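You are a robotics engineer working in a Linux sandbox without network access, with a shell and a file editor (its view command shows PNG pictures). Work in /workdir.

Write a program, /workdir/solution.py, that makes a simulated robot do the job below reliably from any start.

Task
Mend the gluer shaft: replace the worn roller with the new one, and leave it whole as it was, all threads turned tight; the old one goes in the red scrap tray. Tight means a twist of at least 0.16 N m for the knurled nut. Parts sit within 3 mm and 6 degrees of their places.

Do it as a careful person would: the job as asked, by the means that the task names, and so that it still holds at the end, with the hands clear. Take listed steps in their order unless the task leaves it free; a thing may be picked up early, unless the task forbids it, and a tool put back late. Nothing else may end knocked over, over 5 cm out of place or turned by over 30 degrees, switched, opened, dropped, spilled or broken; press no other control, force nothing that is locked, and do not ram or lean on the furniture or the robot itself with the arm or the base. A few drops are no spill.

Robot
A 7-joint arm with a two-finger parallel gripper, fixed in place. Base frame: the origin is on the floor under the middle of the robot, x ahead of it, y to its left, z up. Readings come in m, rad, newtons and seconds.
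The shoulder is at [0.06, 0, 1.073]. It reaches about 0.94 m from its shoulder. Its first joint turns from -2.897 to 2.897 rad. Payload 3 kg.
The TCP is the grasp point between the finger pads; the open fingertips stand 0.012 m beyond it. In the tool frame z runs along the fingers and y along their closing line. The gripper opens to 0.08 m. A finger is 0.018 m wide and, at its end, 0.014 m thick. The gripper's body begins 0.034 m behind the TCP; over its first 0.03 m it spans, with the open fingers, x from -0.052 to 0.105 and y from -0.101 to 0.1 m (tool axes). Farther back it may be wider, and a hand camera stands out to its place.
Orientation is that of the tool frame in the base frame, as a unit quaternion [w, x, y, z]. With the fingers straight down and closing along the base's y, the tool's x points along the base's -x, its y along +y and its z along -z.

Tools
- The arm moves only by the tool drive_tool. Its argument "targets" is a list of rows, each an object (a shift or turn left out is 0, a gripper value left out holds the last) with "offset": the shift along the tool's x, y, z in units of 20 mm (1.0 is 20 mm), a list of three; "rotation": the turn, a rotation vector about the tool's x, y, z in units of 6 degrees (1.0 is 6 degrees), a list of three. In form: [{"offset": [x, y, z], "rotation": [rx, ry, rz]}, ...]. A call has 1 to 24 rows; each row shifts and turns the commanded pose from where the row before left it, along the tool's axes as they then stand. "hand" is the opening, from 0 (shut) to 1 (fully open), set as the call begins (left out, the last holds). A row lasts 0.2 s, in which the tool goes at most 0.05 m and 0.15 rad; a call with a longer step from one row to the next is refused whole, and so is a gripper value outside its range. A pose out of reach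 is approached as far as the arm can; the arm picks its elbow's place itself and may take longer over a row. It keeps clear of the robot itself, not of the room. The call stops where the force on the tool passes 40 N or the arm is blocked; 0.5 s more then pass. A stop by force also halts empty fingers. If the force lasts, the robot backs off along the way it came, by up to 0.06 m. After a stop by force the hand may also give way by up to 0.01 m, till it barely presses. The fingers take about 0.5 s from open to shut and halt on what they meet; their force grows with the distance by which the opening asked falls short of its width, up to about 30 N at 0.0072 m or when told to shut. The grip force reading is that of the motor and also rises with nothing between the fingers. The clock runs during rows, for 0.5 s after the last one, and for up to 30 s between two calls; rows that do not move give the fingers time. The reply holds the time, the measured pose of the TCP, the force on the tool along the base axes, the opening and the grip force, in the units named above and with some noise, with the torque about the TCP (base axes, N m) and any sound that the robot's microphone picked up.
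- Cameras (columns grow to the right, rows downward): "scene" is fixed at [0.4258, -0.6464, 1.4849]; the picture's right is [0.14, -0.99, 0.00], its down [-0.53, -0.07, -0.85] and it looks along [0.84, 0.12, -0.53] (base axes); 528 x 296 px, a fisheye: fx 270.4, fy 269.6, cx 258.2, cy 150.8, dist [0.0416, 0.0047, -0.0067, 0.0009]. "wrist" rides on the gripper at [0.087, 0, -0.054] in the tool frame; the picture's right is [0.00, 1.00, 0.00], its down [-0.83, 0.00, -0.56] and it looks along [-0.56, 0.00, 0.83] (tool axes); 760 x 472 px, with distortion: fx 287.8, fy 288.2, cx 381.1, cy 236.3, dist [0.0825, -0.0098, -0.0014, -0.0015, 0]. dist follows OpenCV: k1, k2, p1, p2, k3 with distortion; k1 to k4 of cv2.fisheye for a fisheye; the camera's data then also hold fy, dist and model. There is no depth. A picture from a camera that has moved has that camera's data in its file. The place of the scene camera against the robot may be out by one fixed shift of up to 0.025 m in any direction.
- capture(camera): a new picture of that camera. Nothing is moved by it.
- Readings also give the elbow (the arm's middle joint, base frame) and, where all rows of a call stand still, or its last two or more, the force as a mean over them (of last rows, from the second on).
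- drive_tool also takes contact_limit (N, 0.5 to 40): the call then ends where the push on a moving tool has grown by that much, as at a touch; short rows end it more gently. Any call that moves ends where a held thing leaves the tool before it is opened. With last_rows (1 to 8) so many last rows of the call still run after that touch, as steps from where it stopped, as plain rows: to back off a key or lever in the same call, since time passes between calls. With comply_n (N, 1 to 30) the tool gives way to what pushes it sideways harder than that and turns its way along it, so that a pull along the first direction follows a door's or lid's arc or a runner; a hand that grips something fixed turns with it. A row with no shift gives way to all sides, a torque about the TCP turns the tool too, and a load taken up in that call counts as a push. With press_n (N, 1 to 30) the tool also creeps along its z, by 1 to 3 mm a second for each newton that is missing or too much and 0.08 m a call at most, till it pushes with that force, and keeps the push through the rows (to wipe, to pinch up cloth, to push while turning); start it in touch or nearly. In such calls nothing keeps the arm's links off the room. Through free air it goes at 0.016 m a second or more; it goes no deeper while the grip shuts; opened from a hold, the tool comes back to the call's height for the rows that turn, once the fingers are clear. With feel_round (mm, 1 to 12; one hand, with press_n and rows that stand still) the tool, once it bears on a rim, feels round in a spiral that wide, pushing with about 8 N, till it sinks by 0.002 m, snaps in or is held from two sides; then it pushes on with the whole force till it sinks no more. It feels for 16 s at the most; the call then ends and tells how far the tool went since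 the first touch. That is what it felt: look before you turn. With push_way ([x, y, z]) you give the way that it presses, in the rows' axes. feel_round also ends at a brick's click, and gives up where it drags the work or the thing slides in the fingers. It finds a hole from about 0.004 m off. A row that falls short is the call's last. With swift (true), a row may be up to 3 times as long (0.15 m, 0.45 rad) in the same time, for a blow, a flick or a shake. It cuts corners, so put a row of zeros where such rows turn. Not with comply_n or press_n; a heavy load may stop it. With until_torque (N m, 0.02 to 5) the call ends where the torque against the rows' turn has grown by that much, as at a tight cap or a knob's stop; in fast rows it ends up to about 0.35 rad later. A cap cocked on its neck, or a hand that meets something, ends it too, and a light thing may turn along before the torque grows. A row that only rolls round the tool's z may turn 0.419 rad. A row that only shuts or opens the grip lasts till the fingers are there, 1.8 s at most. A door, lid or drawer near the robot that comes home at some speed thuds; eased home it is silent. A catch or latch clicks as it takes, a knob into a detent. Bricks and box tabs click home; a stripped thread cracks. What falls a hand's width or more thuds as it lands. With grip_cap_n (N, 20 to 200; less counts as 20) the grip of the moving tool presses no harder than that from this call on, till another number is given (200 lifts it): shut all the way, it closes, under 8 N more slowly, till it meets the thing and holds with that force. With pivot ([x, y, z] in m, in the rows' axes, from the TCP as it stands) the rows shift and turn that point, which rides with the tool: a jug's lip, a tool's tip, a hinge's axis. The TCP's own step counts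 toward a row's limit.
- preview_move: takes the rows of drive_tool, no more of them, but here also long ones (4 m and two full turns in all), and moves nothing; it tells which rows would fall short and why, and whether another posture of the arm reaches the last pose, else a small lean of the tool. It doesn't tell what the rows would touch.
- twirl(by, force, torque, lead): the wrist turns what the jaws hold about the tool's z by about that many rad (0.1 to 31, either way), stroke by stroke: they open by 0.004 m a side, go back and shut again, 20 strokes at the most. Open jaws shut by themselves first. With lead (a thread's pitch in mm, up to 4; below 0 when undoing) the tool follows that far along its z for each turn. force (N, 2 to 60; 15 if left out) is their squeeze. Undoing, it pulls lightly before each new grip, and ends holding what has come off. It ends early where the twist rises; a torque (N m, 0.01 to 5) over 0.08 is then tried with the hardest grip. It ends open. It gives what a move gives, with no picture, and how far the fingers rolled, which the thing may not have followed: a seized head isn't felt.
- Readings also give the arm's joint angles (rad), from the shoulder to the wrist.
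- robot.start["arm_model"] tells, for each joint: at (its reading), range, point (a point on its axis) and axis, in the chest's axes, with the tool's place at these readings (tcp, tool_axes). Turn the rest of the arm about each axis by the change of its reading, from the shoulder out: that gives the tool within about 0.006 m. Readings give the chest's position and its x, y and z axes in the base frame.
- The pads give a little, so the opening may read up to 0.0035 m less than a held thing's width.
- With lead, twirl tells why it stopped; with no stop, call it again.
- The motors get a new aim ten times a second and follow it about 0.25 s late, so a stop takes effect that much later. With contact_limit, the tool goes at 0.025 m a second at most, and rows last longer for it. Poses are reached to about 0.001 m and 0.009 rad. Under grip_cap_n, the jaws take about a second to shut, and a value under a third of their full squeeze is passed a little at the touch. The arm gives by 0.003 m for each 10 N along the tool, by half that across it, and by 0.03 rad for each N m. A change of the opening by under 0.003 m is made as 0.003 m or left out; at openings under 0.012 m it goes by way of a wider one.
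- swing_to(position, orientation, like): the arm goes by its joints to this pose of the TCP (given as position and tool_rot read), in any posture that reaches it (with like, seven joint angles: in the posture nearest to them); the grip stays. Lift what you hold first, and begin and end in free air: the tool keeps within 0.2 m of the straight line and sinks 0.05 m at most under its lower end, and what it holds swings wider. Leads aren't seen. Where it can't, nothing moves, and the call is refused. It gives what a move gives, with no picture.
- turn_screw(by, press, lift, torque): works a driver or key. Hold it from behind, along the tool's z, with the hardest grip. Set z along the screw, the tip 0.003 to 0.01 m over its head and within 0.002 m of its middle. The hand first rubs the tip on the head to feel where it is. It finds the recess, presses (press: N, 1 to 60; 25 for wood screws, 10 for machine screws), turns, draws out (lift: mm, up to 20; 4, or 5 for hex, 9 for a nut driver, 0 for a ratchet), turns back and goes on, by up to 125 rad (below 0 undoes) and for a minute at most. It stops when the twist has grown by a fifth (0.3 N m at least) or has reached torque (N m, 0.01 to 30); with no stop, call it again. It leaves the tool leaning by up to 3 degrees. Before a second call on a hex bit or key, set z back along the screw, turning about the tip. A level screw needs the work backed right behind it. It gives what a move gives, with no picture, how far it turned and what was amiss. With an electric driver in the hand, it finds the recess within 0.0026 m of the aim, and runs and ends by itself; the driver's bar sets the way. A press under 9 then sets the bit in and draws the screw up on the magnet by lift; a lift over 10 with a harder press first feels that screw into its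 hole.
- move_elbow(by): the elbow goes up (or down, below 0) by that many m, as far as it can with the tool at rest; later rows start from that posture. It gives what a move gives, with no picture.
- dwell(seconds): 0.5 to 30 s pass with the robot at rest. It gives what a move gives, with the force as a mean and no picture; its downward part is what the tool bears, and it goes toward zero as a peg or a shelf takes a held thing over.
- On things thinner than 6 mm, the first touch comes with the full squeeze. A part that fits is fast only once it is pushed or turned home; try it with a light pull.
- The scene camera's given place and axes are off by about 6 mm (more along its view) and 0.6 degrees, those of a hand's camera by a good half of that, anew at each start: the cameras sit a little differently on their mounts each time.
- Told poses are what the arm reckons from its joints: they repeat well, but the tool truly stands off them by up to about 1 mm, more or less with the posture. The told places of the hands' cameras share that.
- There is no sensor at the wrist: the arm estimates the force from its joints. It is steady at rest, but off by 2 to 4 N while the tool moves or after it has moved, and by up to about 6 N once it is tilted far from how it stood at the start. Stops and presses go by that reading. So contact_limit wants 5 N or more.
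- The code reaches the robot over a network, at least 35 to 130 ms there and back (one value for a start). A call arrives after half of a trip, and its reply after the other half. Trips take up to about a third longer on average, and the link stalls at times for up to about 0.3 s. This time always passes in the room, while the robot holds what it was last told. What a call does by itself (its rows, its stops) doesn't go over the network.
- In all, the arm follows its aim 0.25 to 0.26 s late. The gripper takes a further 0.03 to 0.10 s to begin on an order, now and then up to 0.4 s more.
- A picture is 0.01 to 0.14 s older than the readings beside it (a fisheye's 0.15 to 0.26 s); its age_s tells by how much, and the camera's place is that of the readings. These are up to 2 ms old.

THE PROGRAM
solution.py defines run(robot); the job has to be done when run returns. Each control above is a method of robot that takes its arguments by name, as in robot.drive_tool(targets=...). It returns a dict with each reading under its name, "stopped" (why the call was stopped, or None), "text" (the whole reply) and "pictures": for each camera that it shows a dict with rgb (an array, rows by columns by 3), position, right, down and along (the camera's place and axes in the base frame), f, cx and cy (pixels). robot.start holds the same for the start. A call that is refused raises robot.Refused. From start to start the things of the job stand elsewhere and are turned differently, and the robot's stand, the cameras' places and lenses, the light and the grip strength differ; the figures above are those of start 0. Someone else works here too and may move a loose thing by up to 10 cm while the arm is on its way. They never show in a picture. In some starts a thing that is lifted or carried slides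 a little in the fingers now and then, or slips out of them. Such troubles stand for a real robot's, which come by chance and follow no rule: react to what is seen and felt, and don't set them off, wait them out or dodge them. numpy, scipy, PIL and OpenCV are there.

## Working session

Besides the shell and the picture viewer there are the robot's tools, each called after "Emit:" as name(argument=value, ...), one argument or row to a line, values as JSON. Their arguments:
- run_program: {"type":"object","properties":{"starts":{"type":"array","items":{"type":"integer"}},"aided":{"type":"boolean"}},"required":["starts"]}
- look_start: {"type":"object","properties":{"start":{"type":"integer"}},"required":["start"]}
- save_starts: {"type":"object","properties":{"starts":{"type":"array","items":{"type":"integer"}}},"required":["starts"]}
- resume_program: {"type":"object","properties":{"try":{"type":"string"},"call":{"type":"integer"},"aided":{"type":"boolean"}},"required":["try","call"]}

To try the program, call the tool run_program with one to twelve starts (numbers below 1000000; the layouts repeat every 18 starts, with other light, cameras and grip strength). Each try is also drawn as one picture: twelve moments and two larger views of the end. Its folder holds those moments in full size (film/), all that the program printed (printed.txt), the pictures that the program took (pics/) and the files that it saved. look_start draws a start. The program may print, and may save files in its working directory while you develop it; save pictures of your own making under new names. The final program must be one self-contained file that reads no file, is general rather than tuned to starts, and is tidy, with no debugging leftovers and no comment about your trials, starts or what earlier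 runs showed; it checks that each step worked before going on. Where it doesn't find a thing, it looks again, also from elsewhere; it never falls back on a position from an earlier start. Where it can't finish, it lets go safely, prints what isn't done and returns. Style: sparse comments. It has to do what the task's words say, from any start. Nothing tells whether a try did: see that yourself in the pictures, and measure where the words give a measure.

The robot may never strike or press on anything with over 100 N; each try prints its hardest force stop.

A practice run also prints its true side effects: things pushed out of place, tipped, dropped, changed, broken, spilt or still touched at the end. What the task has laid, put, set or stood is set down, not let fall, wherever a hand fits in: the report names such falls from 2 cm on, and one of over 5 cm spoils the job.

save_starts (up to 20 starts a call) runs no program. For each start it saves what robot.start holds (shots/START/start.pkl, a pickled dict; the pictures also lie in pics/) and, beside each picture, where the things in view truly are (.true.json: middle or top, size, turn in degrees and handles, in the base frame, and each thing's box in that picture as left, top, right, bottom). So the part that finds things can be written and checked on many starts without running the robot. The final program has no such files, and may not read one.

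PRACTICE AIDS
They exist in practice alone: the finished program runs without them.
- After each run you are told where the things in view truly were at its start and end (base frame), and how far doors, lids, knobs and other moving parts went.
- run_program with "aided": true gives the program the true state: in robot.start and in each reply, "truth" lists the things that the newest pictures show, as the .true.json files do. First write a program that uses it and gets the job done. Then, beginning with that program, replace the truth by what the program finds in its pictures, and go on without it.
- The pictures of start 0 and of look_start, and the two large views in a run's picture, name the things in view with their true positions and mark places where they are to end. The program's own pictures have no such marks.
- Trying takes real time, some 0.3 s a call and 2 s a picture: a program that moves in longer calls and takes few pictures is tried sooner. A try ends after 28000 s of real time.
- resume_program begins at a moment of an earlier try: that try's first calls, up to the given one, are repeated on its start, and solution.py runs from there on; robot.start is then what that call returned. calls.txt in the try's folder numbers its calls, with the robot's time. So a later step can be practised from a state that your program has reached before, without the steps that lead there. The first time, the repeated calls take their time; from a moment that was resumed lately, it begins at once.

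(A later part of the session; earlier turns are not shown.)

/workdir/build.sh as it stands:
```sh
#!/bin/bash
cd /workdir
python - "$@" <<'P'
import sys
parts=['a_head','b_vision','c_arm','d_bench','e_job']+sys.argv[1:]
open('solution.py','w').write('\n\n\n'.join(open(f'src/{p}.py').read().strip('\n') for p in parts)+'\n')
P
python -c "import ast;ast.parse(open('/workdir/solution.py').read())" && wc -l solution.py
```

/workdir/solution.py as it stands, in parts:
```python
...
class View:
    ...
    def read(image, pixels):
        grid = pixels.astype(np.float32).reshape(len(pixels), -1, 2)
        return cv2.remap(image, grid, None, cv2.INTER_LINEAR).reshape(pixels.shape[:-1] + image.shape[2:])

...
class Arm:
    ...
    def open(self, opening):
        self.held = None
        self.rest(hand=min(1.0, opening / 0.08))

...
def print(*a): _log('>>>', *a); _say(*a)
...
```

View /workdir/runs/055_start187/film.png

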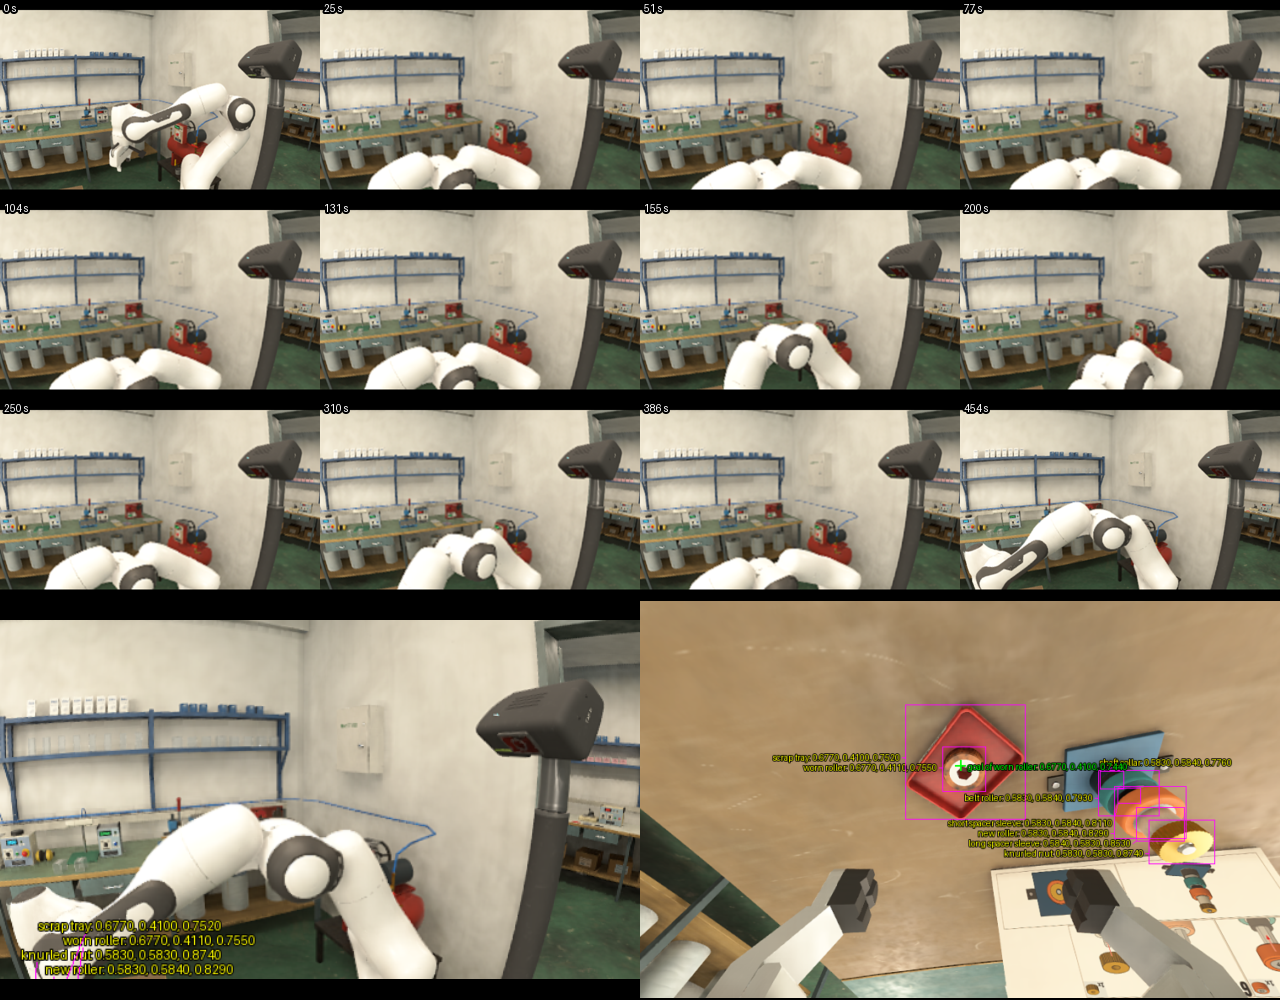

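```bash
cd /workdir; cp -r src src_bak_055; ./build.sh; cat src/b_vision.py; sed -n 282,306p src/e_job.py; python -m pyflakes solution.py 2>&1 | head; grep -n "open(\|import \|truth" solution.py | grep -v "arm.open\|self.open\|def open"
```

```text
1432 solution.py
# ---------------------------------------------------------------- seeing

class View:
    """A wrist picture. Its tones are brightness and the two colour values, all against the wood."""

    def __init__(self, picture, wood=None, mount=np.zeros(6)):
        self.lens = picture
        self.remount(mount)
        rgb = picture['rgb'].astype(np.float32)
        log = np.log(cv2.GaussianBlur(rgb, (0, 0), 0.7) + 4)
        self.wood = self.commonest_brown(log) if wood is None else wood
        log -= self.wood
        self.rgb = cv2.GaussianBlur(rgb, (0, 0), 0.6) / np.exp(self.wood)
        self.tones = np.dstack([log[..., 1], log[..., 0] - log[..., 1], log[..., 2] - log[..., 1]])
        self.open = np.ones(rgb.shape[:2], np.float32)

    @staticmethod
    def commonest_brown(log):
        log = log[::4, ::4].reshape(-1, 3)
        colour = log[:, ::2] - log[:, 1:2]
        middle = np.array([0.2, -0.27])
        for reach in 0.2, 0.12, 0.07, 0.07:
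            distance = np.linalg.norm(colour - middle, axis=1)
            near = distance <= max(reach, distance.min())
            middle = np.median(colour[near], 0)
        return (np.median(log[near, 1]) + np.array([middle[0], 0, middle[1]])).astype(np.float32)

    def remount(self, mount):
        axes = np.array([self.lens['right'], self.lens['down'], self.lens['along']]).T
        self.eye = self.lens['position'] + axes @ mount[:3]
        self.axes = axes @ turned(mount[3:])

    def project(self, points):
        local = (points - self.eye) @ self.axes
        depth = np.maximum(local[..., 2], 1e-3)
        x, y = np.clip(local[..., 0] / depth, -2, 2), np.clip(local[..., 1] / depth, -2, 2)
        k1, k2, p1, p2 = self.lens['dist'][:4]
        r2 = x * x + y * y
        gain = 1 + k1 * r2 + k2 * r2 * r2
        u = x * gain + 2 * p1 * x * y + p2 * (r2 + 2 * x * x)
        v = y * gain + 2 * p2 * x * y + p1 * (r2 + 2 * y * y)
        return np.stack([self.lens['cx'] + self.lens['f'] * u, self.lens['cy'] + self.lens['fy'] * v], -1)

    def on_level(self, pixel, z):
        matrix = np.array([[self.lens['f'], 0, self.lens['cx']], [0, self.lens['fy'], self.lens['cy']], [0, 0, 1]])
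        ray = self.axes @ np.append(cv2.undistortPoints(np.float64([[pixel]]), matrix, self.lens['dist']), 1)
        return self.eye + ray * (z - self.eye[2]) / min(ray[2], -0.05)

    def hull(self, points):
        return cv2.convexHull(self.project(points).round().astype(np.int32))

    def hide(self, points):
        outline = self.hull(points)
        cv2.fillConvexPoly(self.open, outline, 0)
        cv2.polylines(self.open, [outline], True, 0, 12)

    @staticmethod
    def read(image, pixels):
        grid = pixels.astype(np.float32).reshape(len(pixels), -1, 2)
        return cv2.remap(image, grid, None, cv2.INTER_LINEAR).reshape(pixels.shape[:-1] + image.shape[2:])

    def sample(self, points):
        pixels = self.project(points)
        return self.read(self.tones, pixels), self.read(self.open, pixels) > 0.99

    def edges(self, points, outward, contrast, reach):
        """Near each point, the strongest drop of a mix of red, green and blue in the outward direction."""
        pixels = self.project(points)
        along = self.project(points + 1e-4 * np.cross(outward, UP)) - pixels
        normal = along[:, ::-1] * [1, -1] / np.maximum(np.linalg.norm(along, axis=1, keepdims=True), 1e-9)
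        normal *= np.sign(((self.project(points + 1e-4 * outward) - pixels) * normal).sum(1, keepdims=True))
        steps = np.arange(-reach - 1.5, reach + 1.6, 0.5)
        lines = pixels[:, None] + steps[:, None] * normal[:, None]
        profile = self.read(self.rgb, lines) @ np.array(contrast, float)
        drop = profile[:, :-4] - profile[:, 4:]
        best = np.argmax(drop[:, 1:-1] * np.exp(-0.3 * (steps[3:-3] / reach) ** 2), 1) + 1
        a, b, c = (drop[np.arange(len(best)), best + k] for k in (-1, 0, 1))
        shift = steps[best + 2] + 0.25 * (a - c) / np.minimum(a - 2 * b + c, -1e-6)
        found = (b > 0.04) & (b >= a) & (b >= c) & (self.read(self.open, lines)[np.arange(len(best)), best + 2] > 0.99)
        return found, (pixels + shift[:, None] * normal)[found], normal[found]


def like(tones, colour, spread):
    return np.exp(-((tones[..., 1] - colour[0]) ** 2 + (tones[..., 2] - colour[1]) ** 2) / (2 * spread ** 2))


def brassy(tones, spread):
    """Like the nut's brass, which pales where it glares."""
    return np.maximum(like(tones, NUT.colour, spread), like(tones, GLARE, 0.14) * (tones[..., 0] > 0.3))


def fit(model, start, doubt, reaches):
    """Move a model's outlines onto the edges in the pictures. Gives its values and the share of points that fit."""
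    start, doubt = np.array(start, float), np.array(doubt, float)
    x = np.zeros(len(start))
    for reach in reaches:
        seen = [view.edges(*outline, reach) for view, *outline in model(start + x * doubt)]

        def misfit(x):
            pairs = zip(model(start + x * doubt), seen)
            return np.concatenate([((view.project(points[found]) - pixels) * normal).sum(1)
                                   for (view, points, _, _), (found, pixels, normal) in pairs])

        scale = max(0.4, reach / 5)

        def cost(x):
            miss = misfit(x)
            return np.concatenate([np.sign(miss) * scale * np.sqrt(np.log1p((miss / scale) ** 2)), 0.5 * x])

        x = least_squares(cost, x, ftol=1e-4, xtol=1e-4, max_nfev=25).x
    return start + x * doubt, np.sum(np.abs(misfit(x)) < 1.2) / sum(len(found) for found, _, _ in seen)


def box_sides(centre, yaw, size):
    """Points along the four sides of a rectangle, and the outward direction at each."""
    side = np.repeat(np.arange(4), 20)
    outward, along = heading(yaw + side * TURN / 4), heading(yaw + (side + 1) * TURN / 4)
    half, spread = np.array(size)[:, None], np.tile(np.linspace(-0.8, 0.8, 20), 4)[:, None]
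    return centre + half[side % 2] * outward + spread * half[1 - side % 2] * along, outward


def rim_outline(view, part, top, axes=np.eye(3)):
    """A roller's hub, or the silhouette of the nut or sleeve."""
    outward = heading((np.arange(60) + 0.5) * TURN / 60) @ axes.T
    if part.hexed:
        return view, top + part.face * outward, outward, (0, 0, 1)
    near = outward @ (view.eye - top) > part.face
    if part is NUT:
        return view, top + part.face * outward - np.outer(near, part.height * axes[:, 2]), outward, (0, 1, -1)
    return view, top + part.face * outward - np.outer(near, part.height * axes[:, 2]), outward, (-1, 0, 1)


def bore_outline(view, part, top, yaw, axes):
    angle = (np.arange(60) + 0.5) * TURN / 60
    normal = np.round(angle / (TURN / 6)) * TURN / 6 if part.hexed else angle
    rim = heading(angle + yaw) / np.cos(angle - normal)[:, None]
    return view, top + part.bore * rim @ axes.T, -heading(normal + yaw) @ axes.T, (0.4, 0.4, 0.2)


Face = namedtuple('Face', 'top yaw tilt share')
Place = namedtuple('Place', 'point yaw')


def fit_face(view, part, top, doubt_z=1e-5, doubt_tilt=1e-5, tilt=np.zeros(3)):
    """Exact middle of a top face, the turn of its hexagon, its tilt, and how well it fits."""
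    def model(x):
        axes = turned([x[4], x[5], 0])
        return [rim_outline(view, part, x[:3], axes), bore_outline(view, part, x[:3], x[3], axes)]

    angle = np.arange(72) * TURN / 72
    x = np.concatenate([top, [0], tilt[:2]])
    for reaches in (5, 3), (3, 2):
        ring = x[:3] + 1.08 * part.bore * heading(angle) @ turned([x[4], x[5], 0]).T
        x[3] = np.angle(view.sample(ring)[0][:, 0] @ np.exp(6j * angle)) / 6 if part.hexed else 0
        x, share = fit(model, x, [0.004, 0.004, doubt_z, 0.2, doubt_tilt, doubt_tilt], reaches)
    return Face(x[:3], x[3], np.array([x[4], x[5], 0]), share)


def band(image, inner, outer, pixel):
    """Mean of an image over a ring round each of its points."""
    span = np.arange(-int(outer / pixel), int(outer / pixel) + 1) * pixel
    radius = np.hypot(span, span[:, None])
    ring = ((radius >= inner) & (radius <= outer)).astype(np.float32)
    return cv2.filter2D(image.astype(np.float32), -1, ring / ring.sum(), borderType=cv2.BORDER_CONSTANT)


def level_grid(centre, half, pixel):
    span = np.arange(-half, half + pixel / 2, pixel)
    return centre + np.stack(np.broadcast_arrays(span, span[:, None], 0), -1)


def face_scores(view, part, grid, pixel):
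    """How much each point of a level grid looks like the middle of the part's top face, up to 1."""
    tones, clear = view.sample(grid)
    inner, outer = part.bore * (1.16 if part.hexed else 1) + 0.001, part.face - 0.001
    face = brassy(tones, 0.2) if part is NUT else like(tones, PALE, 0.13)
    bright = band(tones[..., 0], inner, outer, pixel)
    rough = np.sqrt(np.maximum(band(tones[..., 0] ** 2, inner, outer, pixel) - bright ** 2, 0))
    step = bright - band(tones[..., 0], 0, part.bore - 0.0015, pixel)
    score = band(face * clear, inner, outer, pixel) * np.clip(step / (0.25 + 2 * rough), 0, 1)
    if part.hexed:
        tyre = band((tones[..., 1] > 0.07) * clear, part.face + 0.0015, part.radius - 0.001, pixel)
        return score * np.clip(2 * tyre - 0.4, 0, 1)
    beyond = band(face * (tones[..., 0] > bright - 0.25), part.face + 0.0012, part.face + 0.0035, pixel)
    tyre = band(tones[..., 1] > 0.12, 0.0215, 0.027, pixel) if part is SLEEVE else 0
    return score * np.clip(1.5 - 1.6 * beyond, 0, 1) * np.clip(1.6 - 1.6 * tyre, 0, 1)


def blotchy(view, face):
    """Whether a roller's tyre is patchy with wear, not of one even colour."""
    rings = np.array([circle(0, radius, 72) for radius in (0.0215, 0.023, 0.0245)])
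    tones, clear = view.sample(face.top + rings @ turned(face.tilt).T)
    bright = tones[..., 0].mean(0)
    patches = np.abs(bright - sum(np.roll(bright, k) for k in range(-6, 7)) / 13)[clear.all(0)]
    return len(patches) > 0 and np.median(patches) > 0.02


def likely_tops(view, part, centre, half, least, possible=lambda points: True):
    grid = level_grid(centre, half + 0.03, 0.002)
    score = face_scores(view, part, grid, 0.002) * (apart(grid, centre) <= 1.42 * half) * possible(grid)
    tops = []
    while len(tops) < 3 and score.max() > least:
        tops.append(grid[np.unravel_index(np.argmax(score), score.shape)])
        score *= apart(grid, tops[-1]) > 0.02
    return tops


def find_standing(view, part, centre, half, possible):
    """The top face of a part that stands on the bench within half of centre, or None."""
    best = None
    for top in likely_tops(view, part, centre + part.height * UP, half, 0.15, possible):
        close = np.linalg.norm(top - view.eye) < 0.17
        face = fit_face(view, part, top, 0.003 if close else 1e-5, 0.03 if close else 1e-5)
        if part.hexed and blotchy(view, face) != (part is WORN):
            continue
        match = face_scores(view, part, level_grid(face.top, 0.03, 0.001), 0.001)[29:32, 29:32].max()
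        if match * face.share > (best.share if best else 0.3):
            best = face._replace(share=match * face.share)
    return best


def find_propped(view, part, centre, half, possible):
    """A part that leans on something, or None. Its top is given as if it stood upright round its middle."""
    tops = likely_tops(view, part, centre + (part.height + 0.012) * UP, half, 0.15, possible)
    faces = [fit_face(view, part, top, 0.008, 0.3, tilt) for top in tops for tilt in [0 * UP, *circle(0, 0.5, 6)]]
    faces = [face for face in faces if face.share > 0.7 and (not part.hexed or blotchy(view, face) == (part is WORN))]
    best = max(faces, key=lambda face: face.share - 0.2 * np.linalg.norm(face.tilt), default=None)
    if best is None or np.linalg.norm(best.tilt) < ASKEW or best.top[2] < centre[2] + part.height:
        return None
    return best._replace(top=best.top + part.height / 2 * (UP - turned(best.tilt)[:, 2]))


def find_held(view, part, top):
    """The top face of the part in the fingers, which should be near top, or None."""
    faces = [fit_face(view, part, start, 0.005, 0.1) for start in [top] + likely_tops(view, part, top, 0.016, 0.05)]
    best = max(faces, key=lambda face: face.share)
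    return best if best.share > 0.45 else None


def find_on_shaft(view, part, foot):
    """How far over its seat the part sits as the topmost one on the shaft, or None."""
    def model(top):
        rim = rim_outline(view, part, top)
        if part is not SLEEVE:
            return [rim]
        bore = bore_outline(view, part, top, 0, np.eye(3))
        far = rim[2] @ (view.eye - top) < 0
        return [(view, rim[1][far], rim[2][far], rim[3]), (view, bore[1][~far], bore[2][~far], bore[3])]

    seated = foot + (part.seat + part.height) * UP
    best = (0.3 if part is NUT else 0.5), None
    for gap in np.arange(0, SHAFT_TIP - part.seat + 0.002, 0.003):
        face = view.sample(circle(seated + gap * UP, part.face - 0.003))[0]
        if np.mean(brassy(face, 0.25) if part is NUT else like(face, PALE, 0.25)) < 0.45:
            continue
        top, share = fit(model, seated + gap * UP, [0.0004, 0.0004, 0.003], (6, 3, 2))
        if part.hexed:
            share *= np.mean(view.sample(circle(top, 0.023))[0][:, 1] > 0.07)
        if share > best[0] and apart(top, foot) < 0.003 and top[2] > seated[2] - 0.003:
            best = share, top[2] - seated[2]
    return best[1]


def blobs(mask, least, most=8):
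    count, labels, stats, middles = cv2.connectedComponentsWithStats(mask.astype(np.uint8))
    order = sorted(range(1, count), key=lambda k: -stats[k, cv2.CC_STAT_AREA])
    return [(middles[k], labels == k) for k in order[:most] if stats[k, cv2.CC_STAT_AREA] >= least]


def find_lying(view, part, bench, possible):
    """A part on its side, or None. Its top is given as if it stood upright round its middle."""
    def outline(middle, yaw):
        ring = circle(0, part.radius, 20)[:, :2] @ [heading(yaw + TURN / 4), UP]
        ends = [middle + ring + side * part.height * heading(yaw) for side in (-0.5, 0.5)]
        return cv2.convexHull(view.project(np.vstack(ends)).astype(np.float32))

    def centroid(polygon):
        moments = cv2.moments(polygon)
        return np.array([moments['m10'], moments['m01']]) / max(moments['m00'], 1e-6)

    def patches(mask):
        mask = cv2.morphologyEx(np.uint8(mask), cv2.MORPH_OPEN, np.ones((3, 3)))
        return blobs(cv2.morphologyEx(mask, cv2.MORPH_CLOSE, np.ones((5, 5))), 120, 30)

    rivals = [like(view.tones, colour, 1) for colour in (WOOD, RED, BLUE, PALE, NUT.colour) if colour != part.colour]
    coloured = view.open * like(view.tones, part.colour, 1) > np.max(rivals, 0) - 0.005
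    best = None
    # A sheen on the wood is as pale as the sleeve, but not as bright.
    for _, blob in patches(coloured) + patches(coloured & (view.tones[..., 0] > 0.3)):
        shape = cv2.convexHull(cv2.findNonZero(blob.astype(np.uint8))).astype(np.float32)
        middle = view.on_level(centroid(shape), bench + part.radius)
        if apart(middle, view.eye) > 0.3 or not possible(middle):
            continue
        for yaw in np.arange(0, TURN / 2, 0.06):
            shifted = view.on_level(2 * centroid(shape) - centroid(outline(middle, yaw)), middle[2])
            model = outline(shifted, yaw)
            common = cv2.intersectConvexConvex(shape, model)[0]
            share = common / (cv2.contourArea(shape) + cv2.contourArea(model) - common)
            if share > (best.share if best else 0.83):
                best = Face(shifted + part.height / 2 * UP, 0.0, TURN / 4 * heading(yaw + TURN / 4), share)
    return best


def find_stand(view):
    """Foot of the shaft: under a yellow nut, a blue plate of the right size with wood all round it."""
    best = 0.15, None
    for pixel, _ in blobs(brassy(view.tones, 0.2) * view.open > 0.6, 40):
        for drop in np.arange(0.08, 0.7, 0.004):
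            nut = view.on_level(pixel, view.eye[2] - drop)
            foot = nut - (NUT.seat + 0.011) * UP
            rings = [circle(nut, 0.014), circle(nut, 0.029), circle(foot + 0.01 * UP, 0.044), circle(foot, 0.095)]
            tones, clear = view.sample(np.array(rings))
            yellow = brassy(tones, 0.25).mean(1)
            score = yellow[0] * (1 - yellow[1]) * (like(tones[2], BLUE, 0.25) * clear[2]).mean()
            score *= (like(tones[3], WOOD, 0.1) * clear[3]).mean()
            best = max(best, (score, foot), key=lambda pair: pair[0])
    return best[1]


def plate_yaw(views, foot):
    """The plate's long axis, from its two ears and its four corners."""
    angle = np.arange(120) * TURN / 120
    ears = square = 0
    for view in views:
        tones, clear = view.sample(np.array([circle(foot + 0.01 * UP, r, 120) for r in (0.06, 0.066)]))
        square += (like(tones, BLUE, 0.25) * clear).sum(0) @ np.exp(4j * angle)
        tones, clear = view.sample(np.array([circle(foot + 0.005 * UP, r, 120) for r in (0.06, 0.074)]))
        ears += (like(tones, PALE, 0.12) * (tones[..., 0] < 0) * clear).sum(0) @ np.exp(2j * angle)
    yaw = np.angle(-square) / 4
    return yaw if (ears * np.exp(-2j * yaw)).real > 0 else yaw + TURN / 4


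def calibrate(views, foot, yaw, doubt_z, reaches=(24, 14, 9, 5, 3, 2)):
    """Fit the shaft's foot, the plate's turn and the camera's error on its mount to views from several sides."""
    def in_sight(view):
        ray = (box_sides(foot, yaw, PLATE)[0] - view.eye)[:, :2]
        nearest = np.clip(ray @ (foot - view.eye)[:2] / (ray * ray).sum(1), 0, 1)
        return apart(view.eye[:2] + nearest[:, None] * ray, foot[:2]) > 0.034

    def model(x):
        points, outward = box_sides(x[:3] + PLATE[2] * UP, x[3], PLATE)
        outlines = []
        for view, seen in zip(views, sights):
            view.remount(x[4:])
            outlines.append((view, points[seen], outward[seen], (-1, 0, 1)))
            outlines.append(rim_outline(view, NUT, x[:3] + (NUT.seat + NUT.height) * UP))
        return outlines

    sights = [in_sight(view) for view in views]
    doubt = [0.01, 0.01, doubt_z, 0.1, 0.003, 0.003, 0.006, 0.005, 0.005, 0.005]
    x, share = fit(model, np.concatenate([foot, [yaw], np.zeros(6)]), doubt, reaches)
    model(x)
    return x[:3], x[3], x[4:], share


def find_tray(view, bench):
    def model(x):
        points, outward = box_sides(at_height(x, bench), x[2], TRAY)
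        far = ((view.eye - points) * outward).sum(1, keepdims=True) < 0
        return [(view, points + np.where(far, TRAY[2] * UP, 0.004 * UP - 0.001 * outward), outward, (1, -1, 0))]

    for pixel, blob in blobs((like(view.tones, RED, 0.22) > 0.5) & (view.tones[..., 1] > 0.42) & (view.open > 0), 300):
        grid = level_grid(view.on_level(pixel, bench + 0.015), 0.12, 0.002)
        inside = view.read(blob.astype(np.float32), view.project(grid)) > 0.5
        if inside.sum() < 1000:
            continue
        box = cv2.boxPoints(cv2.minAreaRect(np.float32(grid[inside][:, :2])))
        long = max(box[1] - box[0], box[2] - box[1], key=np.linalg.norm)
        x, share = fit(model, [*box.mean(0), np.arctan2(long[1], long[0])], [0.02, 0.02, 0.3], (12, 6, 4))
        if share > 0.4:
            return Place(at_height(x, bench), x[2])
    return None


def find_card(views, foot):
    """The middle of the instruction card's lower edge and the way that it leans, or None."""
    best = 25, None
    along, depth = np.arange(-0.55, 0.55, 0.005), np.arange(0.05, 0.5, 0.005)
    for angle in np.arange(0, TURN, 0.03):
        grid = foot + depth[:, None, None] * heading(angle) + along[:, None] * heading(angle + TURN / 4)
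        edge = 0
        for view in views:
            tones, clear = view.sample(grid)
            wood, paper = (like(tones, WOOD, 0.1) > 0.5) & clear, (like(tones, PALE, 0.08) > 0.5) & clear
            edge = edge + (wood[:-3] & paper[3:] & (tones[3:, :, 0] > tones[:-3, :, 0] + 0.25))
        row = np.argmax(edge.sum(1))
        if edge[row].sum() > best[0]:
            run = along[np.convolve(edge[row] > 0, np.ones(7), 'same') > 4]
            if len(run):
                middle = foot + depth[row + 1] * heading(angle) + (run[0] + run[-1]) / 2 * heading(angle + TURN / 4)
                best = edge[row].sum(), Place(middle, angle)
    return best[1]


            self.bench.fitted.remove(part)

    def top_of(self, part):
        top = self.bench.loose[part].top
        if self.bench.lies(part):
            return top - (part.rise - 0.007) * UP
        level = self.bench.level(top) + part.height
        return top if top[2] > level + 0.005 else at_height(top, level)

    def pick(self, part, leans):
        """Lift a part off the bench, with one of these leans if the hand fits so."""
        arm, bench = self.arm, self.bench
        top = bench.loose[part].top if part in bench.loose else arm.point
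        for attempt in range(8):
            if part not in bench.loose or bench.lies(part):
                self.search(part, top)
            top, lying = self.top_of(part), bench.lies(part)
            order = sorted(LEANS, key=lambda lean: not lying and lean not in leans)
            pose, opening = self.approach(part, top, order, WRIST_GIRTHS)
            if pose is None:
                del bench.loose[part], self.blocked[:]
                raise Mishap(f'the hand does not fit round the {part.name}')
            for z, allowed in (self.transit, 0.008), (pose.point[2] + 0.04, 0.004):
                arm.move(raised(self.pose_at(part, top, pose.yaw, pose.lean), z), hand=opening / 0.08)
                # Some leans hide the part from the camera; after a few tries the search's find has to do.
python3.13: No module named pyflakes
2:from collections import namedtuple
3:from itertools import product
5:import cv2
6:import numpy as np
7:from scipy.optimize import least_squares
8:from scipy.spatial.distance import cdist
9:from scipy.spatial.transform import Rotation
```

```bash
cd /workdir; sed -i "s/# Some leans hide the part from the camera; after a few tries the search's find has to do./# Some leans hide the part from the camera; in the end, where the search saw it has to do./" src/e_job.py; ./build.sh; python - <<'P'
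import ast,re,collections
s=open('solution.py').read(); t=ast.parse(s)
names=collections.Counter(re.findall(r'[A-Za-z_]\w*',s))
for n in ast.walk(t):
    if isinstance(n,(ast.FunctionDef,ast.ClassDef)) and names[n.name]<2: print('unused',n.name)
    if isinstance(n,ast.Name) and isinstance(n.ctx,ast.Store) and names[n.id]<2: print('unused var',n.id,n.lineno)
print(max(len(l) for l in s.split('\n')))
P
grep -n "#" solution.py | cut -c1-150; md5sum solution.py
```

```text
1432 solution.py
120
14:# Colours are (log red/green, log blue/green), measured against the bench's wood.
17:# face: radius of the flat, bright top; seat: height of the part's foot over the bench when on the shaft;
18:# rise: how far over its middle it is gripped.
25:PLATE, TRAY = (0.055, 0.050, 0.008), (0.065, 0.050, 0.025)  # half length, half width, height
27:ASKEW = 0.3  # the tilt beyond which closing fingers no longer right a part
70:# ---------------------------------------------------------------- seeing
357:    # A sheen on the wood is as pale as the sleeve, but not as bright.
464:# ---------------------------------------------------------------- moving
467:LEAST_TURN, MOST_TURN = -1.7, 3.3  # the wrist's range: the hand's yaw less the arm's bearing
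468:ROLL, GENTLE = 0.4, 0.002  # rows for turning about the fingers, and for closing in on a touch
469:WRIST_GIRTHS = 0.065, 0.04  # radius kept free round the wrist: as a rule, and where there is no other way
471:# yaw: the way that the camera looks; lean: how far the fingers point back under the camera.
526:    # With the forearm almost in line with the hand, the bulge may be on either side.
677:# ---------------------------------------------------------------- the bench
795:# ---------------------------------------------------------------- the job
798:DEEP_LEAN = 0.73  # lets the hand's body pass the shaft's tip while the fingers hold the seated roller
801:THREAD_START = 0.0105  # the nut's height over its seat where the thread lets go of it
803:# offset: from the TCP to the part's top, and twist: the turn of its hexagon, both as at yaw 0.
829:                # Once the worn roller is off the shaft, it can wait for the last step.
873:    # ------------------------------------------------------------ looking
986:    # ------------------------------------------------------------ getting about
1064:    # ------------------------------------------------------------ picking up and setting down
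1100:                # Some leans hide the part from the camera; in the end, where the search saw it has to do.
1164:    # ------------------------------------------------------------ taking apart
1280:    # ------------------------------------------------------------ putting together
1316:            arm.press(push, comply_n=3)  # down onto the thread's start, so that it doesn't fall
1372:            # Whole strokes stop well short of the seat; the rest is done by feel.
348b586c38e434974e434b331a9d2d77  solution.py
```

Emit:
run_program(
  starts=[2012,2013,2014,2015,2016,2017,2018,2019,2020],
)

```text
start 2012: the program ran to its end; ended at 400 s after 268 calls; force stops 0; side effects: none; picture: runs/056_start2012/film.png
truly, at the start (base frame, m): shaft collar middle [0.675, 0.4, 0.776], turned -90.0 degrees; belt roller middle [0.675, 0.4, 0.793], turned -90.0 degrees; short spacer sleeve middle [0.675, 0.4, 0.811], turned -90.0 degrees; new roller middle [0.611, 0.221, 0.751], turned 143.0 degrees; long spacer sleeve middle [0.675, 0.4, 0.853], turned -90.0 degrees; knurled nut middle [0.675, 0.4, 0.874], turned -90.0 degrees; worn roller middle [0.675, 0.4, 0.829], turned -90.0 degrees; red scrap tray top [0.76, 0.22, 0.744], turned -90.0 degrees
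truly, at the end (base frame, m): shaft collar middle [0.675, 0.4, 0.776], turned -90.0 degrees; belt roller middle [0.675, 0.4, 0.793], turned -90.0 degrees; short spacer sleeve middle [0.675, 0.399, 0.811], turned -90.0 degrees; new roller middle [0.675, 0.4, 0.829], turned 150.0 degrees; long spacer sleeve middle [0.676, 0.4, 0.853], turned -90.0 degrees; knurled nut middle [0.675, 0.4, 0.874], turned 43.0 degrees; worn roller middle [0.762, 0.221, 0.755], turned -87.0 degrees; red scrap tray top [0.76, 0.22, 0.744], turned -90.0 degrees; scrap tray middle [0.76, 0.22, 0.752], turned -90.0 degrees; leaflet middle [0.851, 0.531, 0.873], turned -85.0 degrees
The new roller is on the shaft, the nut is tight and the worn roller is in the scrap tray.

start 2013: the program ran to its end; ended at 393 s after 258 calls; force stops 0; side effects: none; picture: runs/056_start2013/film.png
truly, at the start (base frame, m): shaft collar middle [0.477, 0.548, 0.776], turned -45.0 degrees; belt roller middle [0.477, 0.548, 0.793], turned -45.0 degrees; short spacer sleeve middle [0.477, 0.548, 0.811], turned -45.0 degrees; new roller middle [0.48, 0.413, 0.751], turned -90.0 degrees; long spacer sleeve middle [0.477, 0.548, 0.853], turned -45.0 degrees; knurled nut middle [0.477, 0.548, 0.874], turned -45.0 degrees; worn roller middle [0.477, 0.548, 0.829], turned -45.0 degrees; red scrap tray top [0.664, 0.481, 0.744], turned -45.0 degrees
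truly, at the end (base frame, m): belt roller middle [0.477, 0.548, 0.793], turned -45.0 degrees; new roller middle [0.477, 0.548, 0.829], turned -105.0 degrees; long spacer sleeve middle [0.477, 0.548, 0.853], turned -46.0 degrees; knurled nut middle [0.477, 0.548, 0.874], turned 75.0 degrees; worn roller middle [0.665, 0.481, 0.755], turned -28.0 degrees; red scrap tray top [0.665, 0.482, 0.744], turned -45.0 degrees; scrap tray middle [0.665, 0.482, 0.752], turned -45.0 degrees; leaflet middle [0.68, 0.807, 0.873], turned -53.0 degrees
The new roller is on the shaft, the nut is tight and the worn roller is in the scrap tray.

start 2014: the program ran to its end; ended at 398 s after 266 calls; force stops 0; side effects: none; picture: runs/056_start2014/film.png
truly, at the start (base frame, m): shaft collar middle [0.194, 0.689, 0.776], turned -45.0 degrees; belt roller middle [0.194, 0.689, 0.793], turned -45.0 degrees; new roller middle [0.283, 0.622, 0.751], turned 31.0 degrees; long spacer sleeve middle [0.194, 0.689, 0.853], turned -45.0 degrees; knurled nut middle [0.194, 0.689, 0.874], turned -45.0 degrees; worn roller middle [0.194, 0.689, 0.829], turned -45.0 degrees; red scrap tray top [0.325, 0.48, 0.744], turned 47.0 degrees; scrap tray middle [0.325, 0.48, 0.752], turned 47.0 degrees
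truly, at the end (base frame, m): shaft collar middle [0.194, 0.689, 0.776], turned -45.0 degrees; belt roller middle [0.194, 0.689, 0.793], turned -45.0 degrees; short spacer sleeve middle [0.194, 0.69, 0.811], turned -45.0 degrees; new roller middle [0.194, 0.689, 0.829], turned 15.0 degrees; long spacer sleeve middle [0.194, 0.69, 0.853], turned -46.0 degrees; knurled nut middle [0.194, 0.689, 0.874], turned 72.0 degrees; worn roller middle [0.324, 0.481, 0.755], turned -104.0 degrees; red scrap tray top [0.325, 0.48, 0.744], turned 47.0 degrees; scrap tray middle [0.325, 0.48, 0.752], turned 47.0 degrees
The new roller is on the shaft, the nut is tight and the worn roller is in the scrap tray.

start 2015: the program ran to its end; ended at 388 s after 260 calls; force stops 0; side effects: none; picture: runs/056_start2015/film.png
truly, at the start (base frame, m): shaft collar middle [0.548, 0.548, 0.776], turned -45.0 degrees; belt roller middle [0.548, 0.548, 0.793], turned -45.0 degrees; new roller middle [0.609, 0.351, 0.751], turned -162.0 degrees; long spacer sleeve middle [0.548, 0.548, 0.853], turned -45.0 degrees; knurled nut middle [0.548, 0.548, 0.874], turned -45.0 degrees; worn roller middle [0.548, 0.548, 0.829], turned -45.0 degrees; red scrap tray top [0.735, 0.481, 0.744], turned -45.0 degrees
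truly, at the end (base frame, m): belt roller middle [0.548, 0.548, 0.793], turned -45.0 degrees; new roller middle [0.548, 0.548, 0.829], turned -165.0 degrees; long spacer sleeve middle [0.548, 0.549, 0.853], turned -45.0 degrees; knurled nut middle [0.548, 0.548, 0.874], turned 71.0 degrees; worn roller middle [0.735, 0.481, 0.755], turned -27.0 degrees; red scrap tray top [0.736, 0.481, 0.744], turned -45.0 degrees; scrap tray middle [0.736, 0.481, 0.752], turned -45.0 degrees; leaflet middle [0.727, 0.722, 0.873], turned -45.0 degrees
The new roller is on the shaft, the nut is tight and the worn roller is in the scrap tray.

start 2016: the program ran to its end; ended at 401 s after 267 calls; force stops 0; side effects: none; picture: runs/056_start2016/film.png
truly, at the start (base frame, m): shaft collar middle [0.689, 0.336, 0.776], turned -45.0 degrees; belt roller middle [0.689, 0.336, 0.793], turned -45.0 degrees; short spacer sleeve middle [0.689, 0.336, 0.811], turned -45.0 degrees; new roller middle [0.773, 0.122, 0.751], turned 125.0 degrees; long spacer sleeve middle [0.689, 0.336, 0.853], turned -45.0 degrees; knurled nut middle [0.689, 0.336, 0.874], turned -45.0 degrees; worn roller middle [0.689, 0.336, 0.829], turned -45.0 degrees; red scrap tray top [0.877, 0.269, 0.744], turned -45.0 degrees
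truly, at the end (base frame, m): belt roller middle [0.69, 0.336, 0.793], turned -45.0 degrees; new roller middle [0.69, 0.336, 0.829], turned 135.0 degrees; long spacer sleeve middle [0.69, 0.335, 0.853], turned -46.0 degrees; knurled nut middle [0.689, 0.336, 0.874], turned 77.0 degrees; worn roller middle [0.877, 0.268, 0.755], turned -3.0 degrees; red scrap tray top [0.877, 0.269, 0.744], turned -45.0 degrees; scrap tray middle [0.877, 0.269, 0.752], turned -45.0 degrees; leaflet middle [1.001, 0.505, 0.873], turned -51.0 degrees
The new roller is on the shaft, the nut is tight and the worn roller is in the scrap tray.

start 2017: the program ran to its end; ended at 408 s after 277 calls; force stops 0; side effects: none; picture: runs/056_start2017/film.png
truly, at the start (base frame, m): belt roller middle [0.3, 0.575, 0.793], turned 0.0 degrees; new roller middle [0.49, 0.444, 0.751], turned -101.0 degrees; long spacer sleeve middle [0.3, 0.575, 0.853], turned 0.0 degrees; knurled nut middle [0.3, 0.575, 0.874], turned 0.0 degrees; worn roller middle [0.3, 0.575, 0.829], turned 0.0 degrees; red scrap tray top [0.482, 0.631, 0.744], turned 120.0 degrees
truly, at the end (base frame, m): belt roller middle [0.3, 0.575, 0.793], turned 0.0 degrees; new roller middle [0.3, 0.575, 0.829], turned -60.0 degrees; long spacer sleeve middle [0.3, 0.575, 0.853], turned -1.0 degrees; knurled nut middle [0.3, 0.575, 0.874], turned 119.0 degrees; worn roller middle [0.48, 0.629, 0.755], turned 30.0 degrees; red scrap tray top [0.483, 0.631, 0.744], turned 120.0 degrees; scrap tray middle [0.483, 0.631, 0.752], turned 120.0 degrees; leaflet middle [0.38, 0.854, 0.873], turned 2.0 degrees
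The new roller is on the shaft, the nut is tight and the worn roller is in the scrap tray.

start 2018: the program ran to its end; ended at 412 s after 283 calls; force stops 0; side effects: none; picture: runs/056_start2018/film.png
truly, at the start (base frame, m): shaft collar middle [0.675, 0.05, 0.776], turned -90.0 degrees; belt roller middle [0.675, 0.05, 0.793], turned -90.0 degrees; short spacer sleeve middle [0.675, 0.05, 0.811], turned -90.0 degrees; new roller middle [0.601, -0.075, 0.751], turned -86.0 degrees; long spacer sleeve middle [0.675, 0.05, 0.853], turned -90.0 degrees; knurled nut middle [0.675, 0.05, 0.874], turned -90.0 degrees; worn roller middle [0.675, 0.05, 0.829], turned -90.0 degrees; red scrap tray top [0.76, -0.13, 0.744], turned -90.0 degrees
truly, at the end (base frame, m): belt roller middle [0.675, 0.05, 0.793], turned -90.0 degrees; new roller middle [0.675, 0.05, 0.829], turned -90.0 degrees; long spacer sleeve middle [0.675, 0.05, 0.853], turned -91.0 degrees; knurled nut middle [0.675, 0.05, 0.874], turned -32.0 degrees; worn roller middle [0.756, -0.132, 0.755], turned -54.0 degrees; red scrap tray top [0.759, -0.13, 0.744], turned -90.0 degrees; scrap tray middle [0.759, -0.13, 0.752], turned -90.0 degrees; leaflet middle [0.994, 0.044, 0.873], turned -80.0 degrees
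The new roller is on the shaft, the nut is tight and the worn roller is in the scrap tray.

start 2019: the program ran to its end; ended at 402 s after 268 calls; force stops 0; side effects: none; picture: runs/056_start2019/film.png
truly, at the start (base frame, m): shaft collar middle [0.725, 0.0, 0.776], turned -90.0 degrees; belt roller middle [0.725, 0.0, 0.793], turned -90.0 degrees; short spacer sleeve middle [0.725, 0.0, 0.811], turned -90.0 degrees; new roller middle [0.578, -0.173, 0.751], turned 67.0 degrees; long spacer sleeve middle [0.725, 0.0, 0.853], turned -90.0 degrees; knurled nut middle [0.725, 0.0, 0.874], turned -90.0 degrees; worn roller middle [0.725, 0.0, 0.829], turned -90.0 degrees; red scrap tray top [0.779, -0.155, 0.744], turned 102.0 degrees
truly, at the end (base frame, m): shaft collar middle [0.725, 0.0, 0.776], turned -90.0 degrees; belt roller middle [0.725, 0.0, 0.793], turned -90.0 degrees; new roller middle [0.725, 0.0, 0.829], turned 90.0 degrees; long spacer sleeve middle [0.725, -0.001, 0.853], turned -89.0 degrees; knurled nut middle [0.725, 0.0, 0.874], turned 43.0 degrees; worn roller middle [0.781, -0.156, 0.755], turned -51.0 degrees; red scrap tray top [0.779, -0.155, 0.744], turned 102.0 degrees; scrap tray middle [0.779, -0.155, 0.752], turned 102.0 degrees; leaflet middle [0.993, -0.003, 0.873], turned -94.0 degrees
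The new roller is on the shaft, the nut is tight and the worn roller is in the scrap tray.

start 2020: the program ran to its end; ended at 404 s after 265 calls; force stops 0; side effects: none; picture: runs/056_start2020/film.png
truly, at the start (base frame, m): belt roller middle [0.0, 0.575, 0.793], turned 0.0 degrees; new roller middle [0.023, 0.492, 0.751], turned 96.0 degrees; long spacer sleeve middle [0.0, 0.575, 0.853], turned 0.0 degrees; knurled nut middle [0.0, 0.575, 0.874], turned 0.0 degrees; worn roller middle [0.0, 0.575, 0.829], turned 0.0 degrees; scrap tray middle [0.155, 0.551, 0.752], turned -114.0 degrees
truly, at the end (base frame, m): shaft collar middle [0.0, 0.575, 0.776], turned 0.0 degrees; belt roller middle [0.0, 0.575, 0.793], turned 0.0 degrees; new roller middle [0.0, 0.575, 0.829], turned 60.0 degrees; long spacer sleeve middle [0.0, 0.575, 0.853], turned -2.0 degrees; knurled nut middle [0.0, 0.575, 0.874], turned 120.0 degrees; worn roller middle [0.155, 0.552, 0.755], turned 118.0 degrees; red scrap tray top [0.155, 0.551, 0.744], turned -114.0 degrees; scrap tray middle [0.155, 0.551, 0.752], turned -114.0 degrees; leaflet middle [-0.06, 0.805, 0.873], turned -15.0 degrees
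The new roller is on the shaft, the nut is tight and the worn roller is in the scrap tray.
```

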